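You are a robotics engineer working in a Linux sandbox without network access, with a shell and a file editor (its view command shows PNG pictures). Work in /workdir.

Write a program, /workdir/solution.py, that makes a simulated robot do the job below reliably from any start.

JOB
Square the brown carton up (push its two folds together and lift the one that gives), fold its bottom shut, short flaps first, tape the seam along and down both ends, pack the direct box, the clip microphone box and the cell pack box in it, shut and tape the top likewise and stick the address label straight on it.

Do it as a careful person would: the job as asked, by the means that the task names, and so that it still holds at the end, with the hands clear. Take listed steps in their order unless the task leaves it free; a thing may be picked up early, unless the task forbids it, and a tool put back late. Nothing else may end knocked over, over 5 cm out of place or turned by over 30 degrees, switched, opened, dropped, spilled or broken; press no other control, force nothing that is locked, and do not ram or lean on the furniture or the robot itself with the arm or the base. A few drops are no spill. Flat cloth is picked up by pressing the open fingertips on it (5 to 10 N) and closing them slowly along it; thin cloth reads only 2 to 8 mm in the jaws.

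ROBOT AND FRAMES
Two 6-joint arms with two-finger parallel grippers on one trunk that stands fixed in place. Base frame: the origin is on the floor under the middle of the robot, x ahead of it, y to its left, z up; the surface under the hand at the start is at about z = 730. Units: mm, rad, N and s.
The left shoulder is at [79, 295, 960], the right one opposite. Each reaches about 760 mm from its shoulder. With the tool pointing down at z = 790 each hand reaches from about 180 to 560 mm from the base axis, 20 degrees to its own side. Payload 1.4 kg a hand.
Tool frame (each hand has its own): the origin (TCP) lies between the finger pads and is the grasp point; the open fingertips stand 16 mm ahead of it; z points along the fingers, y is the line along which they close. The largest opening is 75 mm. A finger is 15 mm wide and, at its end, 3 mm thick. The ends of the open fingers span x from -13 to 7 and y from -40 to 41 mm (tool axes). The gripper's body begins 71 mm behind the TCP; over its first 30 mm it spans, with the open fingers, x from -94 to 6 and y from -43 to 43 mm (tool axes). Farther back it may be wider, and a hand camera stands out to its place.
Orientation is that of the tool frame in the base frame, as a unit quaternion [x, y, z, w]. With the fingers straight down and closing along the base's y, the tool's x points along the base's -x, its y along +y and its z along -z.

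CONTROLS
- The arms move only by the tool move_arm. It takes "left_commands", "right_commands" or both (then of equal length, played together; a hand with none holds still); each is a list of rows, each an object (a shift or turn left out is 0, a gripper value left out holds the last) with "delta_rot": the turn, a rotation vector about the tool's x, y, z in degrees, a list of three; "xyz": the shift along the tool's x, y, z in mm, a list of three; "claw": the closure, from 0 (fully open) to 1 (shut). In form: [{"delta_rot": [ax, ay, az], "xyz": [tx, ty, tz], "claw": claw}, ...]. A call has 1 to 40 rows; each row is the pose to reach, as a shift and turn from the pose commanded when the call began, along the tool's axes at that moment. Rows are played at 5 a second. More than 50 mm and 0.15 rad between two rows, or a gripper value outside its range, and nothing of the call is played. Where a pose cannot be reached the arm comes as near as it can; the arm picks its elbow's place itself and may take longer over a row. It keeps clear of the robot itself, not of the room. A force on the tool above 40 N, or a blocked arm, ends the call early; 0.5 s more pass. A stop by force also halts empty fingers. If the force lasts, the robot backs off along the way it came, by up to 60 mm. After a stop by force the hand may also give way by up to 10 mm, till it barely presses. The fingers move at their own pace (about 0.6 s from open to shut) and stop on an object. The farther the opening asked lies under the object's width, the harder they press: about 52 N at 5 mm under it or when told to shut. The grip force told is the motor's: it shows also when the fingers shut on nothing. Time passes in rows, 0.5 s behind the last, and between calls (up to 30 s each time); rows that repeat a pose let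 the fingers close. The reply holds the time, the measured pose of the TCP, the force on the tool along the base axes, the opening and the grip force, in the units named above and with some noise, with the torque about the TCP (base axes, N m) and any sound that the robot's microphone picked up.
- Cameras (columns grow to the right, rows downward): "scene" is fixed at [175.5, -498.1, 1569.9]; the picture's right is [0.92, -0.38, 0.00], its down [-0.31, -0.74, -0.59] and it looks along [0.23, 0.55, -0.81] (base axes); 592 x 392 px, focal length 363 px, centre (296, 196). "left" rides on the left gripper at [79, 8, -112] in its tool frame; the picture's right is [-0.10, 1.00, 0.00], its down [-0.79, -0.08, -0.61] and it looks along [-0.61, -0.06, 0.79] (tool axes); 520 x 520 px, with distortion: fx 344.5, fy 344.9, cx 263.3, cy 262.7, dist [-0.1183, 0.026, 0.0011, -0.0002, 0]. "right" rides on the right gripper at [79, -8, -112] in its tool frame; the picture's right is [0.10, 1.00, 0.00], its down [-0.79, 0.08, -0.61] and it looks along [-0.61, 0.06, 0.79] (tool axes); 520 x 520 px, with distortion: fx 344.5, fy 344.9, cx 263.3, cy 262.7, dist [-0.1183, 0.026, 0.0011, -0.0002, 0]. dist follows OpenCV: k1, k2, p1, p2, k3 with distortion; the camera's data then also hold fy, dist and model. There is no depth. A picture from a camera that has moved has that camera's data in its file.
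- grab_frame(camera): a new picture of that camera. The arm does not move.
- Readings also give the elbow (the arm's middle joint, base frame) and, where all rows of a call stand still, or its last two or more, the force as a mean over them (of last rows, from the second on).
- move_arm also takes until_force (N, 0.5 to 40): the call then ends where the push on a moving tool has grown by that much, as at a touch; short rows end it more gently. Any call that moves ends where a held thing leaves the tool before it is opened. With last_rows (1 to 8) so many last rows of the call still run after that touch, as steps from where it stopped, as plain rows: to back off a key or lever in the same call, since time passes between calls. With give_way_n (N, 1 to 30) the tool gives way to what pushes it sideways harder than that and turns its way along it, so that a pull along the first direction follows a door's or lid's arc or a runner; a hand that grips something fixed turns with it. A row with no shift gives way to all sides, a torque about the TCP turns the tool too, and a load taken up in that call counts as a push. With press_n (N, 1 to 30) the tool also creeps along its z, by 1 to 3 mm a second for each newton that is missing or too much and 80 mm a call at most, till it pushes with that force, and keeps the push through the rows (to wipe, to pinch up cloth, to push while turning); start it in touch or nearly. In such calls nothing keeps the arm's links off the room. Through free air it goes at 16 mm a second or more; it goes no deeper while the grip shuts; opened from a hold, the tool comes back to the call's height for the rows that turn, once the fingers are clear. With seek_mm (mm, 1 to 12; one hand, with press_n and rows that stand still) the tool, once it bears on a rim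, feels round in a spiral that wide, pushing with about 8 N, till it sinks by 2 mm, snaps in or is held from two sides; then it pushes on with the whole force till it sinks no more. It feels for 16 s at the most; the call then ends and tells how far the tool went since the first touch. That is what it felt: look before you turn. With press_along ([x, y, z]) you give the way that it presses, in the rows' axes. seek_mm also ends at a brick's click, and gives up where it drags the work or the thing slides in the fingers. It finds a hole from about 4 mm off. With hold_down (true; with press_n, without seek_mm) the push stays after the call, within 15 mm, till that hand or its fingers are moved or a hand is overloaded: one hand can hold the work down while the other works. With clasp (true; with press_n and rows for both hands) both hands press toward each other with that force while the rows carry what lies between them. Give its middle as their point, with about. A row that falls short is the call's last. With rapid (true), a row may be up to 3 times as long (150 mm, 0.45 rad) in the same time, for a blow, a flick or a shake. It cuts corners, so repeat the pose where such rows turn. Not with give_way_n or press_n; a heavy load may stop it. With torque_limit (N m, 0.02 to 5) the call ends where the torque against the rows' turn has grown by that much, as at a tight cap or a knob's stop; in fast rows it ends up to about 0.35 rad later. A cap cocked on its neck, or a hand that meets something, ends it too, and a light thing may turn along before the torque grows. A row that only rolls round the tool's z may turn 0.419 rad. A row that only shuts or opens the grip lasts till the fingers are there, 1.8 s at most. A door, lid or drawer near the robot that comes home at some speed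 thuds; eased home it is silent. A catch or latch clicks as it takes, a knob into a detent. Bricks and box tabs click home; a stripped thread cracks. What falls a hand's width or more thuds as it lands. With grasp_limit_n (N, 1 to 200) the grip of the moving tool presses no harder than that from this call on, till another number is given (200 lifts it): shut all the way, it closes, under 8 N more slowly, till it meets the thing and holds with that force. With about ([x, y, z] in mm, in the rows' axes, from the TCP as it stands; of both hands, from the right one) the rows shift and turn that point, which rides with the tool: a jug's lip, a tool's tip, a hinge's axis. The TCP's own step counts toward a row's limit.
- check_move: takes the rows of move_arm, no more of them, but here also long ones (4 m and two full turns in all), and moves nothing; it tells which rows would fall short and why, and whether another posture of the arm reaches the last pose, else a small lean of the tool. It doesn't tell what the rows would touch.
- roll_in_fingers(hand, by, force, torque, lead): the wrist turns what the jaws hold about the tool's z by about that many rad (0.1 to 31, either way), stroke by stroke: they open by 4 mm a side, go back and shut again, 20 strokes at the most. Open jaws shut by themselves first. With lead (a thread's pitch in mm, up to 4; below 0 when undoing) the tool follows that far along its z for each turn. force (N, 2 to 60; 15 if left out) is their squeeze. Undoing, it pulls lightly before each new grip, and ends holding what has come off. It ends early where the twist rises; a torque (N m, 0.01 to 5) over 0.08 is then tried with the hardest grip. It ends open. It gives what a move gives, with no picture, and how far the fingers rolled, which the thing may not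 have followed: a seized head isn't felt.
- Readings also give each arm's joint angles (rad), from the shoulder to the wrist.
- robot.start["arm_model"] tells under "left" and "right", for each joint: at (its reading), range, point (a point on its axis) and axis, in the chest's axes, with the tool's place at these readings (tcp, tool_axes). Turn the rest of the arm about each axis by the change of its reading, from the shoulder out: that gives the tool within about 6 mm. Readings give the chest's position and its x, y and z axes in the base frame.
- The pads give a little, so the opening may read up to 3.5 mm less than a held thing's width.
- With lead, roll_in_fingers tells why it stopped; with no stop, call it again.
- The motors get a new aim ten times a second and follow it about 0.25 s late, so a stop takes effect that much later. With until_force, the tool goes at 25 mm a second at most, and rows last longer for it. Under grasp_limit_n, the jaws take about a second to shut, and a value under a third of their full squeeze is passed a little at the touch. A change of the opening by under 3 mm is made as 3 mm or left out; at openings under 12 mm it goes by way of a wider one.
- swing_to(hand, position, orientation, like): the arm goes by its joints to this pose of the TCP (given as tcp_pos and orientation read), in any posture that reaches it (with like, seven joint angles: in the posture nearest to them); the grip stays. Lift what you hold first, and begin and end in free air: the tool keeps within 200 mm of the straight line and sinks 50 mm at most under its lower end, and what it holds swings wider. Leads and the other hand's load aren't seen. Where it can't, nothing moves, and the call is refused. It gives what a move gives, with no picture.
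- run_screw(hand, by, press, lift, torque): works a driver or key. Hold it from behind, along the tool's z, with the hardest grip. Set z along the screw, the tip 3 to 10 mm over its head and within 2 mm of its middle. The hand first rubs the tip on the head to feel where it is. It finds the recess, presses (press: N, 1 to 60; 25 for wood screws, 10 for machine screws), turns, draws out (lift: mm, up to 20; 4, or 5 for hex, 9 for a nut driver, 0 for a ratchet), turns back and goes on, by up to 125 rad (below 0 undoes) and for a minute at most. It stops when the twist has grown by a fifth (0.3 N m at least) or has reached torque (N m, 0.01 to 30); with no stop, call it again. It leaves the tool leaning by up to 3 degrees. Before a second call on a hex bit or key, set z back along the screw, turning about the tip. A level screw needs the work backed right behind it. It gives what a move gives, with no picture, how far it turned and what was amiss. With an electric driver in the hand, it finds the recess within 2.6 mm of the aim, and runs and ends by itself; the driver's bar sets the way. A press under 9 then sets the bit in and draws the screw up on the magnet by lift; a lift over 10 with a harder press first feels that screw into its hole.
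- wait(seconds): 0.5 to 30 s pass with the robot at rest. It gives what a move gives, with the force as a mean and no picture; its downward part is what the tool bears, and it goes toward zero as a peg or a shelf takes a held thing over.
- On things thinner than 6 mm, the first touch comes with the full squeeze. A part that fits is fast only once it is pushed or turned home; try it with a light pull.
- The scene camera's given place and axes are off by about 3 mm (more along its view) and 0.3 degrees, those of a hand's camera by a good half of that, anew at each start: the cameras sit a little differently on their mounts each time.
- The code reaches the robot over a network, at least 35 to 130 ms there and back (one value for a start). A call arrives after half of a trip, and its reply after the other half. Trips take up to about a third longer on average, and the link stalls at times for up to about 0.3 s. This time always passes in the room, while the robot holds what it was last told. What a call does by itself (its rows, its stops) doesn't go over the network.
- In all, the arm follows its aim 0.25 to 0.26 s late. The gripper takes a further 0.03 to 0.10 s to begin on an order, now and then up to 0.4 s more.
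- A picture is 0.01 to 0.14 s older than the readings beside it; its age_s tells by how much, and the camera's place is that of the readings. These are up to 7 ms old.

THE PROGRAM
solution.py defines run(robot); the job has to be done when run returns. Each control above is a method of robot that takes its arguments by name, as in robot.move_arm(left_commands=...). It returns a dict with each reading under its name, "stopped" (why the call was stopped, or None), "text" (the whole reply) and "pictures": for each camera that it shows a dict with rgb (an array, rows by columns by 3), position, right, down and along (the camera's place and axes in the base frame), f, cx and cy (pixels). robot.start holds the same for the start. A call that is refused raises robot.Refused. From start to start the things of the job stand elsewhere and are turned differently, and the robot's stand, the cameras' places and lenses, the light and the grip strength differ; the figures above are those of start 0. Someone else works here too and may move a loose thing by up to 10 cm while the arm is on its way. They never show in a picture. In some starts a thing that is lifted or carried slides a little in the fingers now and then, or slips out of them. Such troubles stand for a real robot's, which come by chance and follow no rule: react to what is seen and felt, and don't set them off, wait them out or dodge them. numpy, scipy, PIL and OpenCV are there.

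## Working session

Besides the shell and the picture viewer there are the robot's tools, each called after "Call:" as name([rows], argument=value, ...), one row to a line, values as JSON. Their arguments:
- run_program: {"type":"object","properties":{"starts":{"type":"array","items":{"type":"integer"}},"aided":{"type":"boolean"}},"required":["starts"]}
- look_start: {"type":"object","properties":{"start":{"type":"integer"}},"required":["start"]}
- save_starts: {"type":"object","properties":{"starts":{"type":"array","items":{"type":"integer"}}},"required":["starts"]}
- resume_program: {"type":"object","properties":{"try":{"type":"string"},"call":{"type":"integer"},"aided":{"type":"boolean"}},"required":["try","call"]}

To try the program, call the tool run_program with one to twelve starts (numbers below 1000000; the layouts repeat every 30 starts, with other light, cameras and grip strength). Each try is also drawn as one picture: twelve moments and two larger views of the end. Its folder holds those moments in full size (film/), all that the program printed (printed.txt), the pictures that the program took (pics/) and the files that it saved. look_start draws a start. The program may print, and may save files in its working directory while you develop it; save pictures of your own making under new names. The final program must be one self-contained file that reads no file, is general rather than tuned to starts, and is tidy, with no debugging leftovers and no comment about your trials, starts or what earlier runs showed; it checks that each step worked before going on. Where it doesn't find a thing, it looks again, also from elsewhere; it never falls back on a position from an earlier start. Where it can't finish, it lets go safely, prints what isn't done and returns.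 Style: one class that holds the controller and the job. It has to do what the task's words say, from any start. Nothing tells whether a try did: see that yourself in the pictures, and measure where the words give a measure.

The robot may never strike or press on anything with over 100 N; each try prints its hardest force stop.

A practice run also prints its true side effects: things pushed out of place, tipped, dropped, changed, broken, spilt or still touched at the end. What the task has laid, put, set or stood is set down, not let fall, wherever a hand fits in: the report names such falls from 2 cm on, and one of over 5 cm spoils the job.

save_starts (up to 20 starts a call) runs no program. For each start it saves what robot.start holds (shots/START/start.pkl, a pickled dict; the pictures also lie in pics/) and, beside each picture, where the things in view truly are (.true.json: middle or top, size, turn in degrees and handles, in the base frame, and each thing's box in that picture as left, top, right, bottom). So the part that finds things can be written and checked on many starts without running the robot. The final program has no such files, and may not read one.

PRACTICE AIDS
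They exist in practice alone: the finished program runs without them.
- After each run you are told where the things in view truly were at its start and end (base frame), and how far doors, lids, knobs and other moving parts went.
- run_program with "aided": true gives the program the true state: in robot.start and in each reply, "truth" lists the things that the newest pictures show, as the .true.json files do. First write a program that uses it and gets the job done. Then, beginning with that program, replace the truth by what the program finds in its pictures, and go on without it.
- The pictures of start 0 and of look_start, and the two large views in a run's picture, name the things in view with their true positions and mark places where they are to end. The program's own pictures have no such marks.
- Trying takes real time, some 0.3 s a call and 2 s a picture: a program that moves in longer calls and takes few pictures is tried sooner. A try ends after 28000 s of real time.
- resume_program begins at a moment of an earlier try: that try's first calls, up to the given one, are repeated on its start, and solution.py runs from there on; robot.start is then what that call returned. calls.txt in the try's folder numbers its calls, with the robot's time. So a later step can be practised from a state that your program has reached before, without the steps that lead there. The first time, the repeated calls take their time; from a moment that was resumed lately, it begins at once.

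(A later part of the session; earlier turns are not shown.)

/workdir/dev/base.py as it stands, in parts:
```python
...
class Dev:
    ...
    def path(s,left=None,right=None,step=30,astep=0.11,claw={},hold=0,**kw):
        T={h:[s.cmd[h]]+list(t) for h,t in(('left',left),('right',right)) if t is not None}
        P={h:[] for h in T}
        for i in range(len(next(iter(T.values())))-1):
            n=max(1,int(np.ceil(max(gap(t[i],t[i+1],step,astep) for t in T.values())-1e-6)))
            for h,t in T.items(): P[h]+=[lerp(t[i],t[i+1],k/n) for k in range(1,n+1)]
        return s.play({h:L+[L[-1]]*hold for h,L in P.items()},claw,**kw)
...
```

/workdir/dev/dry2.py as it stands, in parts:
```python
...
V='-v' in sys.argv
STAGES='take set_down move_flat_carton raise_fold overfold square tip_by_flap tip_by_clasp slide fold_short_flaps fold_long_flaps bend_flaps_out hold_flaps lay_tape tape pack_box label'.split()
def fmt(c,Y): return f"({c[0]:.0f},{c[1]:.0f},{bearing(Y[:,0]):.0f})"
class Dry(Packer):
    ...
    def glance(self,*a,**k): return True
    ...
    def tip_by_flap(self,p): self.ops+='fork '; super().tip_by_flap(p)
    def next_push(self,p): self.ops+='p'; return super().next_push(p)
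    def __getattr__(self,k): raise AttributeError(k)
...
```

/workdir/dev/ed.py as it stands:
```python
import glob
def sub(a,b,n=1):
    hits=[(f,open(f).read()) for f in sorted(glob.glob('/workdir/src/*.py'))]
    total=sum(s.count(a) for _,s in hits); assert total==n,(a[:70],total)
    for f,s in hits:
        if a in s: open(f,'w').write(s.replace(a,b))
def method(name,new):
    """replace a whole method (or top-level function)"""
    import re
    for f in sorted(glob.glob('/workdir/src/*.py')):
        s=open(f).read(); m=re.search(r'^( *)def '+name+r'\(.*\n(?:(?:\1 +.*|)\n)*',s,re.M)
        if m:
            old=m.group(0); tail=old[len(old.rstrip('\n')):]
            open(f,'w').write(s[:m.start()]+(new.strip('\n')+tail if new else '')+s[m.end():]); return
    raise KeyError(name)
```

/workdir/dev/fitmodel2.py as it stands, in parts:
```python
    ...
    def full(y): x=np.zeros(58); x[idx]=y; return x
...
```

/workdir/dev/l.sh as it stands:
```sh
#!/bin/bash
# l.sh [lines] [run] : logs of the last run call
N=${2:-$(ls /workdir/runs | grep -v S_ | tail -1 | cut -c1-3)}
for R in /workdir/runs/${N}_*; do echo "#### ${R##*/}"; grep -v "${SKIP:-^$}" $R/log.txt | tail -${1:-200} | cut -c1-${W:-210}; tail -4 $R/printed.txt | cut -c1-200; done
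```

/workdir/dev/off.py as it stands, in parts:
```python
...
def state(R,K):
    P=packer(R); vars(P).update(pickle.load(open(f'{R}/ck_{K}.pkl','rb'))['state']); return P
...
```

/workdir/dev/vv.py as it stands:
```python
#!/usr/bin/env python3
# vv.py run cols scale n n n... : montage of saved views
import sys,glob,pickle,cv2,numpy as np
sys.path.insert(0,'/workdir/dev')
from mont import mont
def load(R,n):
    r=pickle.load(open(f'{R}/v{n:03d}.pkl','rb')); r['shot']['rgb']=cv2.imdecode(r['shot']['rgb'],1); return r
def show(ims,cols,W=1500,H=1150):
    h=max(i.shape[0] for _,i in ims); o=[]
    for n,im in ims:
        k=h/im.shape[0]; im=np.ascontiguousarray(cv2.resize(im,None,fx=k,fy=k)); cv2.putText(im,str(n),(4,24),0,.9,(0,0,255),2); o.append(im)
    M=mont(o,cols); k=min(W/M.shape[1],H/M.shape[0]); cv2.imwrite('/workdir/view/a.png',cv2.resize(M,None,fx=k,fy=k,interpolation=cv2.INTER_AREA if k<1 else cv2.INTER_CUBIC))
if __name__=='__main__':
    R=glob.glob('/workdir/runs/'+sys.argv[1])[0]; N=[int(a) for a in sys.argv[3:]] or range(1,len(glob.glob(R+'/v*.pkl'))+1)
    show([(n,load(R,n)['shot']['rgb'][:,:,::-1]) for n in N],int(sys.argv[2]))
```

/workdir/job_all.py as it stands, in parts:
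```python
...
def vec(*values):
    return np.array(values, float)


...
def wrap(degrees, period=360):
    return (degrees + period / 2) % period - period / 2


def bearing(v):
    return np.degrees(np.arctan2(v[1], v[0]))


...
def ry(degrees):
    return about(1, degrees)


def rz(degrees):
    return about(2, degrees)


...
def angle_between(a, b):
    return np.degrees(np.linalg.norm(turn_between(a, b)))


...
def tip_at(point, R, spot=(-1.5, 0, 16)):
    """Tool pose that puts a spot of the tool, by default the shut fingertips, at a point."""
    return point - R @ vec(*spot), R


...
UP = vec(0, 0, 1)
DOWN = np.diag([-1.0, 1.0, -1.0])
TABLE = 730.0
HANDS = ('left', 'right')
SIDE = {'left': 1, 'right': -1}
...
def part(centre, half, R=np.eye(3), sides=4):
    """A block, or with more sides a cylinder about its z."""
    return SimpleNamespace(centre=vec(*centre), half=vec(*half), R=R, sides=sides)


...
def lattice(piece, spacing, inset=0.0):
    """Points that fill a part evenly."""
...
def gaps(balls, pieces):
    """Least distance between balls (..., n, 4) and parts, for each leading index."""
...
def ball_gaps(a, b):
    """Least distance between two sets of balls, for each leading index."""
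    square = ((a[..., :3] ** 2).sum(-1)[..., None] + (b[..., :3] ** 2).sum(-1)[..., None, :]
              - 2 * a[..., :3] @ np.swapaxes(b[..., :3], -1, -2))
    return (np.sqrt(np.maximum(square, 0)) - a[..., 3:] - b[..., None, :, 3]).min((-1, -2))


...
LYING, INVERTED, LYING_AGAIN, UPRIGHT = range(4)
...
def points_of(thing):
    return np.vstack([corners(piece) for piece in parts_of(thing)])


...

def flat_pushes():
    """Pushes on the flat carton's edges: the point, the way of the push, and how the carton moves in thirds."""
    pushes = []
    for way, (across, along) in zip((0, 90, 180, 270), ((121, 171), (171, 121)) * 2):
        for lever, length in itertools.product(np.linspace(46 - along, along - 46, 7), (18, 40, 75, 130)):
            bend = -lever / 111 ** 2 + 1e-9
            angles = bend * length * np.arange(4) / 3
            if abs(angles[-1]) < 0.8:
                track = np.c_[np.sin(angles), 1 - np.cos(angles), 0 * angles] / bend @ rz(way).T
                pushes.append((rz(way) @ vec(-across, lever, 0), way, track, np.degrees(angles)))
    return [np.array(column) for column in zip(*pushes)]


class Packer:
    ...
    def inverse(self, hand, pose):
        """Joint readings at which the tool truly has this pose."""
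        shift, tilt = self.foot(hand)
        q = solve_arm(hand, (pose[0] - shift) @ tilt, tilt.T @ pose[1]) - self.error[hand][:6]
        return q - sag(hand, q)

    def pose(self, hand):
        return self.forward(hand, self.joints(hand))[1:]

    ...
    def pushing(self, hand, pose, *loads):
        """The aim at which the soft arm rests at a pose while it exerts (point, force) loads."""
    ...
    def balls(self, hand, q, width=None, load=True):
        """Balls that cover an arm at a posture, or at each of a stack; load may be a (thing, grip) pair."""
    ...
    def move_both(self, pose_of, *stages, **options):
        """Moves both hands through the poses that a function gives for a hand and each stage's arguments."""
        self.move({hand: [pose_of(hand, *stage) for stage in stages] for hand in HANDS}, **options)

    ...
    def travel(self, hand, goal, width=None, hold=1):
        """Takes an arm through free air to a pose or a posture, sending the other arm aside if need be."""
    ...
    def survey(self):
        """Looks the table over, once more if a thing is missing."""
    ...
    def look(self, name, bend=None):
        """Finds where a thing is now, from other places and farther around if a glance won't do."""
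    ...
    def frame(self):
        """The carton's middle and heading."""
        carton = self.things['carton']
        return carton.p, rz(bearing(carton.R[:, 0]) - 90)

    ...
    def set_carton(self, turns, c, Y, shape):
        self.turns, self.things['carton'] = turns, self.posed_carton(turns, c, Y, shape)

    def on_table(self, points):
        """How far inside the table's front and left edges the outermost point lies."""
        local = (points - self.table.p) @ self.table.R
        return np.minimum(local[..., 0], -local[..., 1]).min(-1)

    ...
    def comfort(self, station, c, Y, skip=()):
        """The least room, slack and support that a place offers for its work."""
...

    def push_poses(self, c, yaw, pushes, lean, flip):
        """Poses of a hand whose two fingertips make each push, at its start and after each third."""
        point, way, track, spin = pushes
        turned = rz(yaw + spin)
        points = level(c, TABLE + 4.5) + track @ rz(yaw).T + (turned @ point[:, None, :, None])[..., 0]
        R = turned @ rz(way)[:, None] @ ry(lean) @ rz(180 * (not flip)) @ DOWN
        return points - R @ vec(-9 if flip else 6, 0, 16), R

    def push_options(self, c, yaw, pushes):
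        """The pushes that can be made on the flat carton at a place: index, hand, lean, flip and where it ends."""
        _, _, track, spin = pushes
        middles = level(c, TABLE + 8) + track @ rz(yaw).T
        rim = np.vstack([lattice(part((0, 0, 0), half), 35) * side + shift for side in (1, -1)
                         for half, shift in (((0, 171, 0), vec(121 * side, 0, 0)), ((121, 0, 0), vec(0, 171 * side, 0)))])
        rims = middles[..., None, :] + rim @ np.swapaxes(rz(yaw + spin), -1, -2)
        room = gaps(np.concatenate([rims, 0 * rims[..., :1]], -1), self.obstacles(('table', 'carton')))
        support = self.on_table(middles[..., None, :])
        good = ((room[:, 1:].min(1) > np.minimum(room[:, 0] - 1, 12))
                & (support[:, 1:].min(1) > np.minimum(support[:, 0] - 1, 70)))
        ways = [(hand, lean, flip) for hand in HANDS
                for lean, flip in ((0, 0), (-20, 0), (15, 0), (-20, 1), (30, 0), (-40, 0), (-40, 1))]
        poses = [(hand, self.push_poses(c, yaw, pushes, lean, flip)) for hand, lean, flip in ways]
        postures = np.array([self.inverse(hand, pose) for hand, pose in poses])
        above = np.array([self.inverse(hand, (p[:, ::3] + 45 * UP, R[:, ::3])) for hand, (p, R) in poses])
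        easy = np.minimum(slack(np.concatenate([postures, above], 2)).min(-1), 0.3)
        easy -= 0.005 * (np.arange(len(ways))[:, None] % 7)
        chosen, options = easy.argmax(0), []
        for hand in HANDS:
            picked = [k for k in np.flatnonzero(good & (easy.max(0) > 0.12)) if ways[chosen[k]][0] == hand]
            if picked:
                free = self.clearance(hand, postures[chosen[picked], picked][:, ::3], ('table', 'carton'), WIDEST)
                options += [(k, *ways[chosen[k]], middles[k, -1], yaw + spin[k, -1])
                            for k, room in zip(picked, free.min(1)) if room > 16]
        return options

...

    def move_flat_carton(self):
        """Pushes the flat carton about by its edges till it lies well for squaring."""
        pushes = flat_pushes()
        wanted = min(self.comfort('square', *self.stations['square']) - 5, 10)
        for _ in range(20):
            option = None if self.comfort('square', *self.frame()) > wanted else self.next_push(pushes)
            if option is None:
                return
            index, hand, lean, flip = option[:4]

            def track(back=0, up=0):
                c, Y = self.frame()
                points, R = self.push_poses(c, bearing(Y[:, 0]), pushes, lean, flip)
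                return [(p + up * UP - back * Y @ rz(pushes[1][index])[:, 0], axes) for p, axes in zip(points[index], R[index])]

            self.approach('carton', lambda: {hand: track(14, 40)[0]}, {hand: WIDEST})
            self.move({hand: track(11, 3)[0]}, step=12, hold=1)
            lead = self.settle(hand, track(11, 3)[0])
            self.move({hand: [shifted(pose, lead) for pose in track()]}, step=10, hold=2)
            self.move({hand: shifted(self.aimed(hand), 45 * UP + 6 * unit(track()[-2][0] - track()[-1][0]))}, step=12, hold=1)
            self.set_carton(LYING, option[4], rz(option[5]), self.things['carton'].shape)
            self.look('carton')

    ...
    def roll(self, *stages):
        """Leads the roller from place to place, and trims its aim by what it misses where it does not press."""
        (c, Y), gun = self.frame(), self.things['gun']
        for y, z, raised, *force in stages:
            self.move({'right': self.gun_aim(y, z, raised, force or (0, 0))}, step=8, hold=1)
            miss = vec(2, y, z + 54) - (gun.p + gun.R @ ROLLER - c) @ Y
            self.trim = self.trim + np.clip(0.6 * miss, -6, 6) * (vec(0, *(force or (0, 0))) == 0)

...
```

Call:
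resume_program(try="077_start34", call=130, aided=true)

```text
start 34: the program ran to its end; ended at 335 s after 55 calls; force stops 1, the hardest at 40 N; side effects: none; picture: runs/080_start34/film.png
truly, at the start (base frame, mm): brown carton middle [385.0, -168.0, 732.0], turned -61.0 degrees; direct box middle [538.0, 72.0, 748.0], turned 164.0 degrees; brown carton inside top [346.0, -190.0, 803.0], turned -61.0 degrees; clip microphone box middle [357.0, 216.0, 746.0], turned 148.0 degrees; cell pack box middle [626.0, -163.0, 745.0], turned 32.0 degrees; address label middle [643.0, 101.0, 805.0], turned -101.0 degrees; brown carton front bottom flap middle [310.0, -210.0, 732.0], turned to 0.0 degrees (shut 90.0, open 0.0); brown carton left bottom flap middle [299.0, -181.0, 738.0], turned to 0.0 degrees (shut 90.0, open 0.0); brown carton back bottom flap middle [376.0, -332.0, 741.0], turned to 0.0 degrees (shut 90.0, open 0.0); brown carton left wall middle [371.0, -142.0, 738.0], turned to 2.0 degrees (shut 90.0, open 0.0); brown carton back wall middle [452.0, -291.0, 741.0], turned to 178.0 degrees (shut 90.0, open 0.0); brown carton front top flap middle [461.0, -127.0, 732.0], turned to 0.0 degrees (shut 90.0, open 0.0); brown carton left top flap middle [443.0, -102.0, 738.0], turned to 0.0 degrees (shut 90.0, open 0.0); brown carton back top flap middle [528.0, -250.0, 741.0], turned to 0.0 degrees (shut 90.0, open 0.0); blue tape gun middle [513.0, -507.0, 759.0], turned 8.0 degrees; carton leaflet middle [795.0, -261.0, 863.0], turned -91.0 degrees
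truly, at the end (base frame, mm): brown carton middle [366.0, -156.0, 732.0], turned -47.0 degrees; direct box middle [475.0, 345.0, 748.0], turned -180.0 degrees; brown carton inside top [333.0, -187.0, 804.0], turned -47.0 degrees; clip microphone box middle [325.0, 348.0, 746.0], turned -180.0 degrees; cell pack box middle [535.0, 258.0, 745.0], turned 1.0 degrees; address label middle [643.0, 101.0, 805.0], turned -101.0 degrees; brown carton front top flap middle [429.0, -97.0, 732.0], turned to 0.0 degrees (shut 90.0, open 0.0); brown carton back bottom flap middle [398.0, -317.0, 740.0], turned to 0.5 degrees (shut 90.0, open 0.0); brown carton left top flap middle [406.0, -78.0, 738.0], turned to 0.4 degrees (shut 90.0, open 0.0); brown carton left wall middle [345.0, -134.0, 738.0], turned to 2.0 degrees (shut 90.0, open 0.0); brown carton back wall middle [461.0, -259.0, 741.0], turned to 178.0 degrees (shut 90.0, open 0.0); brown carton front bottom flap middle [303.0, -215.0, 732.0], turned to 0.0 degrees (shut 90.0, open 0.0); brown carton back top flap middle [525.0, -200.0, 741.0], turned to 0.0 degrees (shut 90.0, open 0.0); brown carton left bottom flap middle [285.0, -190.0, 738.0], turned to 0.0 degrees (shut 90.0, open 0.0); blue tape gun middle [489.0, -539.0, 759.0], turned 40.0 degrees; label feeder middle [680.0, 94.0, 767.0], turned -101.0 degrees
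truly, parts that move: brown carton front bottom flap turns from 90 (shut) to 0 (open) degrees: 0 at the start, 0 to 0 on the way, 0 at the end; brown carton left bottom flap turns from 90 (shut) to 0 (open) degrees: 0 at the start, 0 to 0 on the way, 0 at the end; brown carton back bottom flap turns from 90 (shut) to 0 (open) degrees: 0 at the start, 0 to 0.6 on the way, 0.5 at the end; brown carton left wall turns from 90 (shut) to 0 (open) degrees: 2 at the start, 2 to 2 on the way, 2 at the end; brown carton back wall turns from 90 (shut) to 0 (open) degrees: 178 at the start, 178 to 178 on the way, 178 at the end; brown carton front top flap turns from 90 (shut) to 0 (open) degrees: 0 at the start, 0 to 0 on the way, 0 at the end; brown carton left top flap turns from 90 (shut) to 0 (open) degrees: 0 at the start, 0 to 0.4 on the way, 0.4 at the end; brown carton back top flap turns from 90 (shut) to 0 (open) degrees: 0 at the start, 0 to 0 on the way, 0 at the end
```

```bash
cd /workdir; SKIP=see dev/l.sh
```

```text
#### 080_start34
[249] STOP stopped in row 4 (right hand): the force on the tool passed its limit at 40 N (the readings are from after the stop); the commanded pose is now the me ['_run_code', '<module>', 'run', 'move_both', 'm
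[250] ERR 0 a move was stopped: stopped in row 4 (right hand): the force on the tool passed its limit at 40 N (the readings are from after the stop); the commanded pose is now the measured one
[286] 1 side 40 3 [ 0. 40.] 40 -> carton (0 39 0) 35.6 miss ['(2 -4 1)', '(-3 0 0)'] [[-1.2, 0.7, 5.3], [-2.2, -1.2, 8.2]] [[2.2, -1.3, 3.6], [-2.7, -2.1, 7.4]]
[300] 2 side 60 3 [30.  0.] -40 -> carton (17 -1 0) -11.8 miss ['(-7 1 -3)', '(11 -1 0)'] [[-3.8, 2.3, 12.4], [-1.1, 0.7, 9.5]] [[-9.0, 2.1, 15.8], [3.7, 0.0, 10.2]]
[319] 3 press 15 3 [-30.   0.] 40 -> carton (-24 -10 0) 22.4 miss ['(24 -16 0)', '(-5 -3 0)'] [[-2.0, 3.4, 2.6], [-1.7, -0.9, 4.7]] [[3.7, 0.3, 8.8], [-2.5, -0.8, 3.6]]
[333] 4 ff 15 3 [0. 0.] -40 -> carton (11 -6 0) -25.2 miss ['(-5 6 -1)', '(28 -2 0)'] [[-0.7, 1.9, 7.8], [0.5, -1.0, 9.1]] [[-4.0, 3.0, 6.5], [5.5, -2.6, 11.9]]
```

```bash
cd /workdir/dev
cat > /tmp/e.py <<'E'
from ed import *
method('flat_pushes', '''
def on_top(point, heading, roll):
    """Shut fingertips on a point, leaning so far that the give of the wrist keeps their push light."""
    return tip_at(point, rz(heading) @ ry(-38) @ rz(roll) @ DOWN, (6, 0, 16))
''')
method('push_poses', '''
    def drag_way(self):
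        """The poses through which the flat carton best gets past the other things to its squaring place."""
        (c, Y), (goal, heading) = self.frame(), self.stations['square']
        start, end = vec(*c[:2], 0), vec(*goal[:2], wrap(bearing(heading[:, 0]) - bearing(Y[:, 0])))
        rim = lattice(part((0, 0, 0), (121, 171, 0)), 30)
        rim = rim[(np.abs(rim[:, :2]) > (120, 170)).any(1)]
        obstacles, plans = self.obstacles(('table', 'carton')), []
        turning = [start[:2], (start + end)[:2] / 2]
        turning += [end[:2] + by for by in itertools.product(range(-120, 61, 30), range(-90, 91, 45))]
        for place, shares in itertools.product(turning, ((0, 1), (0.5, 0.5))):
            stops = [start] + [vec(*place, share * end[2]) for share in shares] + [end]
            legs = [np.linalg.norm((b - a) * (1, 1, 3)) for a, b in zip(stops, stops[1:])]
            way = np.vstack([start] + [np.linspace(a, b, 1 + int(np.ceil(leg / 15)))[1:]
                                       for a, b, leg in zip(stops, stops[1:], legs)])
            middles, axes = np.c_[way[:, :2], np.full(len(way), TABLE + 10)], rz(way[:, 2]) @ Y
            rims = middles[:, None] + rim @ np.swapaxes(axes, 1, 2)
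            room = np.minimum(gaps(np.concatenate([rims, 0 * rims[..., :1]], -1), obstacles),
                              self.on_table(middles[:, None]) - 60)
            plans.append((sum(legs) + (np.maximum(18 - room, 0) ** 2).sum() / 4, list(zip(middles, axes))))
        return min(plans, key=lambda plan: plan[0])[1]
''')
method('push_options', '''
    def drag_holds(self, way):
        """How easily the hands lead the flat carton along a way, and each one's spot on it, heading and roll."""
        Y, plans = way[len(way) // 2][1], []
        for slant, shift in itertools.product((0, -20, 20, -40, 40), ((0, 0, 0), (-40, 0, 0), (0, 40, 0), (40, 0, 0))):
            holds, eases, postures = {}, [], {}
            for hand in HANDS:
                spot = np.clip((shift + rz(slant) @ vec(0, 90 * SIDE[hand], 0)) @ Y, (-100, -150, 0), (100, 150, 0))
                points = np.array([c + A @ spot for c, A in (way[0], way[len(way) // 2], way[-1])])
                points = np.vstack([points, points[::2] + 40 * UP])
                leans = list(itertools.product(-SIDE[hand] * vec(80, 60, 40, 20), (0, -40, 40)))
                ease = self.ease(hand, [on_top(point, *lean) for lean in leans for point in points], 0, ('table', 'carton'))
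                ease = np.minimum(ease.reshape(len(leans), -1).min(1), 20) - 0.1 * np.arange(len(leans))
                holds[hand] = spot, *leans[ease.argmax()]
                postures[hand] = np.array([self.inverse(hand, on_top(point, *holds[hand][1:])) for point in points])
                eases += [ease.max(), self.on_table(points) - 10]
            if min(eases) > -10:
                eases.append(ball_gaps(*[self.balls(hand, postures[hand], 0) for hand in HANDS]).min() - 20)
            plans.append((min(eases) - 0.05 * (abs(slant) + np.abs(shift).sum()), holds))
        return max(plans, key=lambda plan: plan[0])
''')
method('next_push', '''
    def drag(self, way, holds):
        """Presses both hands' fingertips on the flat carton and leads it along a way."""
        def point(hand, k):
            return way[k][0] + way[k][1] @ holds[hand][0]

        def aim(hand, k, force, up=0):
            slide = point(hand, k) - point(hand, max(k - 1, 0))
            load = point(hand, k), force * (0.4 * slide / max(np.linalg.norm(slide), 2) - UP)
            return self.pushing(hand, on_top(load[0] + up * UP, *holds[hand][1:]), load)

        for hand in HANDS:
            self.travel(hand, aim(hand, 0, 0, 40), 0, hold=2)
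        before, last = points_of(self.things['carton']), len(way) - 1
        self.glance('carton')
        if np.abs(points_of(self.things['carton']) - before).mean() < 6:
            self.move_both(aim, (0, 0, 6), step=12)
            self.move_both(aim, (0, 3, -1), step=4, hold=2)
            self.move_both(aim, *[(k, 3, -1) for k in range(len(way))], step=8, hold=2)
            self.set_carton(LYING, *way[last], self.things['carton'].shape)
            self.move_both(aim, (last, 0, 8), (last, 0, 40), step=12, hold=1)
''')
method('move_flat_carton', '''
    def move_flat_carton(self):
        """Drags the flat carton, stroke by stroke, till it lies well for squaring."""
        wanted = min(self.comfort('square', *self.stations['square']) - 4, 10)
        for _ in range(10):
            self.look('carton')
            way = self.drag_way()
            if len(way) < 2 or self.comfort('square', *self.frame()) > wanted:
                return
            way = [pose for pose in way if angle_between(pose[1], way[0][1]) < 62]
            for count in (len(way), len(way) * 2 // 3, len(way) // 3):
                ease, holds = self.drag_holds(way[:max(count, 2)])
                if ease > 6:
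                    break
            self.drag(way[:max(count, 2)], holds)
        raise RuntimeError('the flat carton does not come to its place')
''')
E
python3 /tmp/e.py; cat dry2.py; for s in 31 32 34 36 39 44; do ln -sfn 077_start$s ../runs/S_start$s; done; cat o1.py
```

```text
# kinematic dry run of the whole job from saved surveys: python3 dry2.py 'RUNGLOB' [-v]
from off import *
import traceback
V='-v' in sys.argv
STAGES='take set_down move_flat_carton raise_fold overfold square tip_by_flap tip_by_clasp slide fold_short_flaps fold_long_flaps bend_flaps_out hold_flaps lay_tape tape pack_box label'.split()
def fmt(c,Y): return f"({c[0]:.0f},{c[1]:.0f},{bearing(Y[:,0]):.0f})"
class Dry(Packer):
    def joints(self,hand): return self.aim[hand] if hasattr(self,'worst') else super().joints(hand)
    def where(self): return next((f.name for f in traceback.extract_stack()[::-1] if f.name in STAGES),'-')
    def call(self,*a,**k):
        for t in self.things.values():
            if t.holder: t.p,t.R=compose(self.pose(t.holder),t.grip)
    def note(self,key,v): self.worst[key]=min(self.worst.get(key,99),v)
    def play(self,postures,width=None,hold=0,**o):
        w=self.where(); n=len(next(iter(postures.values())))
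        Q={h:np.array(postures[h]) if h in postures else np.tile(self.aim[h],(n,1)) for h in HANDS}
        for h in postures:
            self.aim[h]=postures[h][-1]
            if width and h in width: self.width[h]=float(np.atleast_1d(width[h])[-1])
            if traceback.extract_stack()[-2].name=='move':
                held=[t.name for t in self.things.values() if t.holder]
                skip=['table','carton',*self.packed]+(['feeder'] if w=='label' else [])+([min([t for t in self.things.values() if t.name in('gun',*BOXES)],key=lambda t:np.linalg.norm(t.p-self.pose(h)[0])).name] if w in('take','set_down') else [])
                cl=self.clearance(h,Q[h],skip); q=Q[h][cl.argmin()]; who=''
                if cl.min()<3:
                    B=self.balls(h,q); G={t.name[:3]:gaps(B,parts_of(t,True)) for t in self.things.values() if t.name not in skip and not t.holder}; G['plat']=gaps(B,PLATFORM); G['self']=cl.min()+.01; who=min(G,key=G.get)
                self.note(w+':'+h[0]+'c'+who,cl.min()+5)
        self.note(w+':arms',ball_gaps(self.balls('left',Q['left'],load=None),self.balls('right',Q['right'],load=None)).min()+ARMS)
        self.call()
    def posture(self,hand,pose):
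        s=slack(self.inverse(hand,pose)); self.note(self.where()+':'+hand[0]+'s',100*s+3)
        return super().posture(hand,pose) if s>-.12 else self.aim[hand]
    def glance(self,*a,**k): return True
    def review(self): pass
    def check_grip(self,hand): pass
    def holding(self,*a): return True
    def heard(self,s,since): return s=='rip' or self.things['gun'].p[1]>self.frame()[0][1]+200
    def lagging(self,*a): return 0
    def seat_in_folds(self):
        self.approach('carton', lambda: {hand: at_fold(hand, *self.frame(), 10, 60) for hand in HANDS}, FOLD_WIDTH)
        self.move_both(lambda h:at_fold(h,*self.frame(),0,FOLD_HEIGHT[h]),()); self.edge={hand: Packer.spot(self,hand, FOLD_SPOT[hand]) for hand in HANDS}; return self.edge
    def spot(self,h,*a): return self.edge[h] if self.where()=='raise_fold' else super().spot(h,*a)
    def take(self,hand,name,*a): self.ops+=hand[0]+name[0]+name[1]+' '; return super().take(hand,name,*a)
    def slide(self,p): self.ops+='slide '; super().slide(p)
    def tip_by_flap(self,p): self.ops+='fork '; super().tip_by_flap(p)
    def next_push(self,p): self.ops+='p'; return super().next_push(p)
    def __getattr__(self,k): raise AttributeError(k)
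ARMS=25
def one(R):
    class Rb: start=pickle.load(open(R+'/start.pkl','rb')); Refused=KeyError
    P=Dry(Rb); P.worst={}; P.ops=''; P.reply={**P.reply,'right_width':3,'left_width':3}
    P.error,P.things,P.table,T=pickle.load(open(R+'/survey.pkl','rb')); P.unseen=[part(P.table.p+P.table.R@vec(780,0,0),(100,1500,900),P.table.R)]
    P.aim={h:P.resting(h) for h in HANDS}; t=time.process_time(); o=''
    for name,step in P.steps()[1:]:
        try: step()
        except RuntimeError as e: o=f" FAIL {e} {[f.name for f in traceback.extract_tb(e.__traceback__)[1:]]}"; break
    return f"{R.split('start')[-1]:>2} {time.process_time()-t:.0f}s "+' '.join(k[0]+fmt(*v) for k,v in P.stations.items())+' '+P.ops*V+' '.join(f'{k}{v:.0f}' for k,v in P.worst.items() if v<(8 if V else 0))+o
if __name__=='__main__':
    from multiprocessing import Pool
    RR=sorted([r for r in glob.glob('/workdir/runs/'+sys.argv[1]) if glob.glob(r+'/survey.pkl')],key=lambda r:int(r.split('start')[-1])%30)
    for o in (map(one,RR) if len(RR)==1 else Pool(2).imap(one,RR)): print(o,flush=True)
from off import *
def one(R):
    P=packer(R); t=time.process_time(); V,T=views(P,R,range(1,22) if len(glob.glob(R+'/v*.pkl'))>21 else range(1,len(glob.glob(R+'/v*.pkl'))+1)); P.recognise(V)
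    o=f"{R.split('_')[-1][5:]:>3} {time.process_time()-t:.0f}s"
    c=carton_truth(T); k=P.things['carton']; o+=f" C{(k.p-c[0])[:2]}{wrap(bearing(k.R[:,0])-bearing(c[1][:,0])):.1f}/{k.match:.2f}"
    for n,tn in NAMES.items():
        k=P.things.get(n)
        if not k: o+=f' {n[:2]} MISSING'; continue
        if tn not in T: o+=f' {n[:2]} ?'; continue
        o+=f" {n[:2]}{(k.p-T[tn]['centre'])[:2].round()}{wrap(bearing(k.R[:,0])-T[tn]['yaw']-90*(n=='leaflet'),180 if n in BOXES else 360):.0f}/{k.match:.1f}"
    o+=f" T{P.table.p[:2].round()}{bearing(P.table.R[:,0]):.0f}/{P.table.match:.1f}"
    if len(sys.argv)>2 and sys.argv[2]!='-': show([(n,draw(P,V[int(n)-1])) for n in sys.argv[2:]],3)
    if len(sys.argv)>2:
        for h in HANDS: e=P.error[h]; o+=f"\n   {h[0]} dq{np.degrees(e[:6])} b{np.degrees(e[6:9])}{e[9:12]} c{np.degrees(e[12:15])}{e[15:]}"
    pickle.dump((P.error,P.things,P.table,T),open(R+'/survey.pkl','wb'))
    return ' '.join(o.replace('. ',' ').replace('.]',']').replace('[ ','[').split(' ')).replace('  ',' ').replace('0.','.')
if __name__=='__main__':
    from multiprocessing import Pool
    RR=sorted(glob.glob('/workdir/runs/'+sys.argv[1]),key=lambda r:int(r.split('start')[-1]))
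    for o in (map(one,RR) if len(RR)==1 else Pool(2).imap(one,RR)): print(o,flush=True)Traceback (most recent call last):
  File "/tmp/e.py", line 1, in <module>
    from ed import *
ModuleNotFoundError: No module named 'ed'
```

```bash
cd /workdir/dev; export OMP_NUM_THREADS=1 OPENBLAS_NUM_THREADS=1; PYTHONPATH=. python3 /tmp/e.py; cat > link.py <<'E'
# links the newest whole run of each start as runs/S_start<layout>, with survey.pkl from its first checkpoint
import glob,os,pickle
for R in sorted(glob.glob('/workdir/runs/[0-9]*_start*')):
    if int(R.split('/')[-1][:3])>=77 and os.path.exists(R+'/start.pkl') and os.path.exists(R+'/ck_1.pkl'):
        n=int(R.split('start')[-1])
        for old in glob.glob('/workdir/runs/S_start*'):
            if int(old.split('start')[-1])%30==n%30: os.remove(old)
        s=pickle.load(open(R+'/ck_1.pkl','rb'))['state']; pickle.dump((s['error'],s['things'],s['table'],{}),open(R+'/survey.pkl','wb'))
        os.symlink(R,f'/workdir/runs/S_start{n}')
E
python3 link.py; sed -i "s/    def next_push(self,p): self.ops+='p'; return super().next_push(p)/    def drag(self,w,h): self.ops+='d'+fmt(*w[-1]); return super().drag(w,h)/; s/move_flat_carton raise_fold/drag raise_fold/" dry2.py; time python3 dry2.py 'S_*' -v | cut -c1-420
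```

```text
 0 16s t(405,-128,-5) p(414,45,0) s(440,-100,6) rgu lcl lce d(440,-100,6)fork rgu fork slide ldi lcl lce slide rgu rgu square:lcfee0 lay_tape:rcfee-7
31 14s t(417,-116,-3) p(426,39,0) s(480,-160,0) rgu lce lcl ldi d(420,-115,28)d(480,-160,-0)fork rgu fork slide ldi lcl lce slide rgu rgu 
32 19s t(428,-116,1) p(410,45,0) s(452,-112,2) rgu ldi lcl rce lce d(414,-146,92)d(439,-124,33)d(452,-112,2)fork rgu fork slide ldi lcl lce slide rgu rgu 
33 12s t(417,-128,-5) p(432,45,0) s(456,-160,-4) rgu lcl ldi lce d(456,-160,-4)fork rgu fork slide ldi lcl lce slide rgu rgu 
34 14s t(411,-128,-5) p(432,45,0) s(440,-88,6) rgu lcl ldi rce lce d(440,-88,6)fork rgu fork slide ldi lcl lce slide rgu rgu take:lcfee7 lay_tape:rcplat7
35 14s t(422,-104,-1) p(410,45,0) s(452,-94,0) rgu ldi lce lcl d(452,-94,0)fork rgu fork slide ldi lcl lce slide rgu rgu 
36 14s t(423,-116,-1) p(410,45,0) s(474,-148,-2) rgu lce ldi d(474,-148,-2)fork rgu fork slide ldi lcl lce slide rgu rgu 
38 14s t(423,-122,-1) p(410,45,0) s(483,-210,-0) rgu lce lcl rdi ldi fork rgu fork slide ldi lcl lce slide rgu rgu overfold:rs-3
39 13s t(423,-116,1) p(416,45,0) s(474,-146,-3) rgu lcl ldi lce fork rgu fork slide ldi lcl lce slide rgu rgu 
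12 17s t(429,-110,3) p(387,51,2) s(398,-226,-14) rgu ldi lcl rce lce d(398,-226,-14)fork rgu fork slide ldi lcl lce slide rgu rgu square:lcfee-3 tip_by_flap:rs8 lay_tape:rcfee7
44 14s t(434,-104,-1) p(416,15,0) s(387,-160,0) rgu lce d(387,-160,-0)fork rgu fork slide ldi lcl lce slide rgu rgu 
46 16s t(440,-110,1) p(420,39,0) s(429,-157,-0) rgu ldi lcl lce fork rgu fork slide ldi lcl lce slide rgu rgu 
22 2s t(423,-110,3) p(462,99,2) s(486,-142,0)  FAIL there is no place for the gun ['prepare', 'ready_gun']
real	1m34.503s
user	2m52.632s
sys	0m5.799s
```

```bash
cd /workdir; grep -h "EXTRA\|TROUBLE\|STOP\| NO " runs/077_start{36,39,44}/log.txt | cut -c1-250; sed -n '/== 2/,$p' runs/077_start44/log.txt | cut -c1-150
```

```text
[400]  see gun s66 NO m0.54 d1.3 (359 -530 759)
[814]  see gun s137 NO m0.85 d0.7 (365 -530 759) e(-10 -1 0) -1 tilt0
[410]  see gun s63 NO m0.57 d1.7 (539 -504 759)
[601]  see direct s88 NO m0.52 d1.3 (499 411 748) e(1 1 -0) -0 tilt0
[601]  see clip m s88 NO m0.96 d0.8 (381 440 746) e(3 1 0) -0 tilt0
[601]  see cell p s88 NO m0.92 d1.9 (364 353 744) e(5 2 -0) -1 tilt0
[836]  see gun s134 NO m0.76 d0.7 (543 -507 759) e(1 2 0) -0 tilt0
[288]  see carton s44 NO m0.83 d1.6 (434 -104 851) y-1 s89 e(-2 2 0)(0 0 0) a87 b?/-0/0/? t?/?/?/?
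[302]  see carton s48 NO m0.68 d0.9 (436 -105 851) y-2 s87 e(0 1 0)(0 0 0) a87 b?/-0/0/? t?/?/?/?
[394]  see gun s61 NO m0.56 d2.8 (330 -529 759)
[577]  see carton s85 NO m0.86 d1.2 (434 -104 783) y-1 s88
[591]  see gun s89 NO m0.85 d0.7 (332 -534 759) e(-1 -1 0) -0 tilt0
[591]  see direct s89 NO m0.80 d5.0 (389 261 748) e(-77 -26 -0) 0 tilt0
[591]  see clip m s89 NO m0.78 d4.9 (262 230 746) e(1 1 0) 1 tilt0
[591]  see cell p s89 NO m0.95 d1.7 (291 411 744) e(2 0 -0) -0 tilt0
[591]  see feeder s89 NO m0.63 d0.7 (599 123 768)
[591]  see carton s90 NO m0.81 d0.6 (440 -96 783) y-2 s87
[699]  see carton s116,l117 NO m0.71 d3.4 (419 16 783) y-2 s86 e(2 -2 1)(0 0 0) a87 b90/90/90/90 t-37/-38/-1/1
[830]  see gun s140 NO m0.85 d0.7 (332 -534 759) e(-1 -1 0) -0 tilt0
[961]  see carton s155 NO m0.63 d0.8 (437 -104 783) y-3 s84 e(0 -3 0)(0 -1 0) a87 b?/?/?/? t?/90/?/?
[168] == 2 square the carton cpu25
[173]  see carton s34 ok m1.02 d1.4 (433 -103 736) y54 s2 e(1 0 0)(0 0 0) a2 b0/-0/0/0 t0/?/0/0
[182]  see carton s35,r36 ok m0.99 d0.7 (412 -38 736) y19 s2 e(1 3 0)(0 0 0) a2 b0/-0/0/0 t0/?/?/0
[182] raise_fold
[188]  see carton s37,l38,r39 ok m0.83 d0.9 (412 -40 736) y19 s2 e(0 1 0)(0 0 -1) a2 b0/-0/0/0 t0/-0/0/0
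[261]  see carton s40,r41 ok m0.81 d1.7 (388 27 804) y20 s89 e(-1 1 1)(0 0 0) a90 b0/-0/0/0 t?/-0/0/0
[261] == 3 shut and tape the bottom cpu27
[261] tip_by_flap (434 -104 730)
[267]  see carton s42,r43 ok m0.83 d1.6 (391 25 804) y19 s89 e(2 0 1)(0 0 0) a90 b0/-0/0/0 t0/-0/?/0
[288]  see carton s44 NO m0.83 d1.6 (434 -104 851) y-1 s89 e(-2 2 0)(0 0 0) a87 b?/-0/0/? t?/?/?/?
[288] views_around
[302]  see carton l45,r46,s47 ok m0.68 d0.9 (436 -105 851) y-2 s87 e(0 1 0)(0 0 0) a87 b?/-0/0/? t?/?/?/?
[302]  see carton s48 NO m0.68 d0.9 (436 -105 851) y-2 s87 e(0 1 0)(0 0 0) a87 b?/-0/0/? t?/?/?/?
[302] views_around
[317]  see carton l49,r50,s51 ok m0.75 d0.7 (438 -104 851) y-2 s87 e(2 1 0)(0 0 0) a87 b?/-0/0/? t?/?/?/?
[317] fold_short_flaps
[327]  see carton s52,l53,r54 ok m0.71 d1.0 (439 -106 851) y-2 s88 e(3 0 0)(0 0 0) a87 b0/-0/0/0 t0/-0/1/0
[354]  lag -3.6
[358]  see carton s55,l56,r57 ok m0.70 d0.7 (440 -103 851) y-2 s89 e(3 2 0)(0 0 0) a87 b90/88/0/0 t0/-0/0/?
[358] fold_long_flaps
[362]  see carton s58,l59,r60 ok m0.72 d1.2 (438 -104 851) y-1 s89 e(2 1 0)(0 0 0) a87 b90/88/0/0 t?/-0/0/0
[368]  lag 1.8
[370]  lag 0.9
[390] tape
[394]  see gun s61 NO m0.56 d2.8 (330 -529 759)
[394] views_around
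[401] take right gun
[404]  see gun s64,r65 ok m0.80 d0.6 (333 -531 759) e(-1 1 0) -0 tilt0
[410]  grip gun v66 m0.95 d4.2 by(0 0 0) 0deg (333 -533 790) e(-1 0 1)
[417]  grip gun v67 m0.81 d4.4 by(0 0 0) 0deg (435 -305 1033) e(-1 -3 -1)
[422]  see carton s68,l69 ok m0.63 d0.9 (439 -106 851) y2 s90 e(0 -3 0)(0 0 0) a87 b90/89/53/53 t?/-0/1/0
[425] lay_tape
[427]  grip gun v70 m0.95 d4.2 by(0 0 0) 0deg (447 -269 1002) e(0 -1 -1)
[440]  grip gun v71 m0.95 d4.2 by(0 0 0) 0deg (447 -207 1073) e(0 -2 0)
[477]  grip gun v72 m0.95 d4.3 by(0 0 0) 0deg (431 120 975) e(-1 -1 -1)
[505] set_down right (333 -531 759)
[514]  grip gun v73 m0.95 d4.2 by(0 0 0) 0deg (330 -532 792) e(-1 1 1)
[520]  see carton s76 ok m0.74 d2.6 (436 -102 851) y4 s90 e(1 -1 -1)(-1 1 1) a87 b?/90/?/? t?/?/?/?
[520] == 4 turn the carton upright cpu32
[520] tip_by_clasp (449 -104 730)
[530]  see carton s77,l78,r79 ok m0.80 d1.6 (432 -101 851) y7 s87 e(-3 1 0)(0 0 4) a87 b90/90/90/90 t0/0/1/?
[547]  see carton s80,l81,r82 ok m0.87 d0.5 (444 -105 804) y-1 s87 e(0 1 1)(0 0 -1) a87 b90/90/90/90 t0/0/0/1
[547] tip_by_flap (434 -104 730)
[556]  see carton s83,r84 ok m0.86 d1.2 (445 -106 804) y-1 s88 e(1 0 1)(0 0 -1) a87 b?/?/90/90 t0/0/0/1
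[577]  see carton s85 NO m0.86 d1.2 (434 -104 783) y-1 s88
[577] views_around
[591]  see carton l86,r87,s88 ok m0.81 d0.6 (440 -96 783) y-2 s87
[591] == 5 pack the boxes cpu33
[591]  see carton s89 ok m0.88 d5.3 (447 -95 783) y-5 s87
[591]  see gun s89 NO m0.85 d0.7 (332 -534 759) e(-1 -1 0) -0 tilt0
[591]  see direct s89 NO m0.80 d5.0 (389 261 748) e(-77 -26 -0) 0 tilt0
[591]  see clip m s89 NO m0.78 d4.9 (262 230 746) e(1 1 0) 1 tilt0
[591]  see cell p s89 NO m0.95 d1.7 (291 411 744) e(2 0 -0) -0 tilt0
[591]  see feeder s89 NO m0.63 d0.7 (599 123 768)
[591]  see carton s90 NO m0.81 d0.6 (440 -96 783) y-2 s87
[591] views_around
[606]  see carton l91,r92,s93 ok m0.76 d0.7 (439 -98 783) y-1 s88
[606] slide (416 15 730)
[615]  see carton s94,l95,r96 ok m0.65 d0.8 (438 -98 783) y-0 s88 e(0 0 1)(0 0 1) a87 b90/90/90/90 t0/0/-1/1
[625]  see carton s97,l98,r99 ok m0.77 d1.0 (418 17 783) y-1 s87 e(0 1 1)(0 0 1) a87 b?/?/?/? t0/0/-1/1
[625] bend_flaps_out
[632]  see carton s100,l101,r102 ok m0.65 d0.7 (418 16 783) y-1 s86 e(0 0 1)(0 0 1) a87 b90/90/90/90 t0/0/-1/1
[645]  see carton s103,l104 ok m0.54 d1.5 (417 18 783) y-2 s86 e(0 1 1)(0 0 1) a87 b90/?/90/90 t-37/-38/-1/1
[645] pack_box direct box
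[645] take left direct box
[648]  see direct s105,l106 ok m0.94 d1.5 (468 287 748) e(2 0 -0) 0 tilt0
[659]  grip direct v109 m0.95 d3.2 by(0 0 0) 0deg (466 285 779) e(1 -2 0)
[664]  see carton s110,l111 ok m0.71 d3.4 (419 16 783) y-2 s86 e(2 -2 1)(0 0 0) a87 b90/90/90/90 t-37/-38/-1/1
[664]  grip direct v112 m0.67 d4.0 by(0 0 0) 0deg (410 17 942) e(3 1 -1)
[682] pack_box clip microphone box
[682] take left clip microphone box
[694]  grip clip m v115 m0.93 d4.8 by(0 0 0) 0deg (263 231 778) e(2 1 0)
[699]  see carton s116,l117 NO m0.71 d3.4 (419 16 783) y-2 s86 e(2 -2 1)(0 0 0) a87 b90/90/90/90 t-37/-38/-1/1
[699]  grip clip m v118 m0.93 d5.1 by(0 0 0) 0deg (440 -21 941) e(3 -1 -2)
[708] pack_box cell pack box
[708] take left cell pack box
[719]  grip cell p v121 m0.94 d3.7 by(0 0 0) 0deg (294 411 775) e(3 0 -1)
[724]  see carton s122,l123 ok m0.78 d1.4 (420 15 783) y-3 s87 e(3 -3 1)(0 0 0) a87 b90/90/90/90 t-37/-38/-1/1
[724]  grip cell p v124 m0.96 d4.0 by(0 0 0) 0deg (437 73 935) e(3 -2 -2)
[734] == 6 shut and tape the top cpu39
[734] fold_short_flaps
[741]  see carton s125,l126,r127 ok m0.57 d0.6 (417 16 783) y-2 s88 e(0 -2 1)(0 0 0) a87 b90/90/90/? t-37/-38/-1/1
[770]  lag -4.7
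[773]  see carton s128,l129,r130 ok m0.66 d0.7 (419 18 783) y-2 s86 e(2 0 1)(0 0 0) a87 b90/90/90/90 t89/89/-1/0
[773] slide (434 -104 730)
[781]  see carton s131,l132,r133 ok m0.71 d1.1 (417 17 783) y-2 s87 e(0 0 1)(0 0 0) a87 b?/?/?/? t89/89/-1/0
[792]  see carton s134,l135,r136 ok m0.79 d1.0 (437 -101 783) y-1 s87 e(-1 0 1)(0 0 1) a87 b?/?/?/? t89/89/-1/0
[792] fold_long_flaps
[798]  see carton s137,l138,r139 ok m0.66 d0.9 (438 -100 783) y-2 s88 e(0 1 1)(0 0 0) a87 b?/?/?/? t89/89/-1/0
[804]  lag 0.0
[807]  lag 0.5
[826] tape
[830]  see gun s140 NO m0.85 d0.7 (332 -534 759) e(-1 -1 0) -0 tilt0
[830] views_around
[837] take right gun
[848]  grip gun v145 m0.94 d4.2 by(0 0 0) 0deg (333 -537 792) e(-2 0 1)
[854]  grip gun v146 m0.72 d4.5 by(0 0 0) 0deg (431 -301 963) e(0 -1 0)
[859]  see carton s147,l148 ok m0.63 d0.8 (437 -104 783) y-3 s84 e(-1 -3 1)(0 0 0) a87 b?/?/?/? t89/89/53/53
[863] lay_tape
[864]  grip gun v149 m0.77 d4.4 by(0 0 0) 0deg (431 -270 933) e(0 -3 2)
[878]  grip gun v150 m0.95 d4.2 by(0 0 0) 0deg (435 -204 1004) e(0 -1 1)
[916]  grip gun v151 m0.97 d4.2 by(0 0 0) 0deg (448 122 905) e(-1 -1 -1)
[944] set_down right (333 -533 759)
[955]  grip gun v152 m0.94 d4.2 by(0 0 0) 0deg (333 -536 790) e(-1 1 0)
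[961]  see gun s153,r154 ok m0.80 d0.7 (333 -538 759) e(-2 -1 0) -1 tilt0
[961]  see carton s155 NO m0.63 d0.8 (437 -104 783) y-3 s84 e(0 -3 0)(0 -1 0) a87 b?/?/?/? t?/90/?/?
[961] views_around
[977]  see carton l156,r157,s158 ok m0.61 d0.6 (438 -101 783) y-2 s84
[977] == 7 stick the label on cpu45
[999]  see carton s161,l162 ok m0.83 d2.1 (440 -101 783) y-2 s86 e(3 0 1)(0 0 0) a87 b90/?/?/? t90/90/90/90
[1037] == 8 put the tape gun back cpu46
[1037] take right gun
[1047]  grip gun v167 m0.89 d8.7 by(0 0 0) 0deg (334 -535 791) e(0 2 1)
[1047] set_down right (406 -403 759)
[1049]  grip gun v168 m0.83 d8.7 by(0 0 0) 0deg (409 -404 791) e(2 1 1)
The carton is packed, shut, taped and labelled.
[1058] end cpu47 {'tape': '(434 -104 -1)', 'pack': '(416 15 0)', 'square': '(387 -160 0)'}
{'centre': [403.0, -97.0, 835.0], 'yaw': 178.0, 'tilt': 0, 'foot_top_z': [835.0, 835.0]}
```

View /workdir/runs/077_start44/film.png

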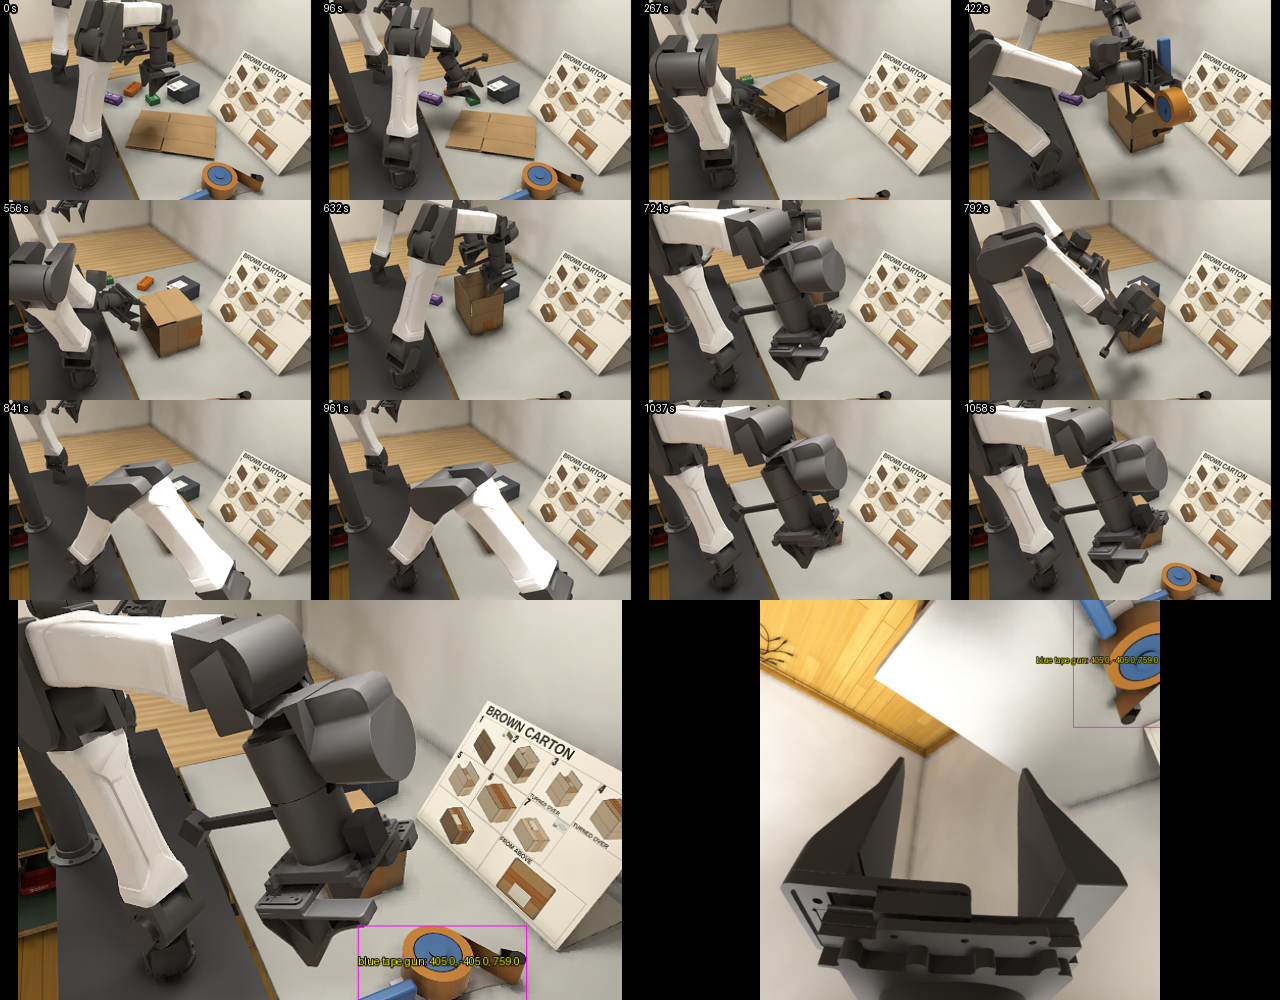

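```bash
cd /workdir/dev; cat > /tmp/a.py <<'E'
exec(open('/workdir/dev/off.py').read())
best=[]
for R in glob.glob('/workdir/runs/077_*'):
    P=state(R,1); L=P.things['leaflet']
    for n in range(2,21):
        r=load(R,n); s=r['shot']
        if r['camera']=='scene': continue
        loc=(L.p+vec(-50,0,-80)-s['position'])@np.array([s['right'],s['down'],s['along']]).T
        if loc[2]>0 and abs(loc[0]/loc[2])<.45 and -.6<loc[1]/loc[2]<0: best.append((loc[2],R,n))
best.sort(); print(best[:3])
ims=[cv2.resize(load(R,n)['shot']['rgb'][:380,:,::-1],None,fx=1.5,fy=1.5,interpolation=cv2.INTER_CUBIC) for _,R,n in best[:2]]
cv2.imwrite('/workdir/view/a.png',np.hstack(ims))
E
python3 /tmp/a.py
```

```text
[(np.float64(384.48200999999995), '/workdir/runs/077_start31', 8), (np.float64(387.70128), '/workdir/runs/077_start32', 14), (np.float64(397.94434), '/workdir/runs/077_start44', 8)]
```

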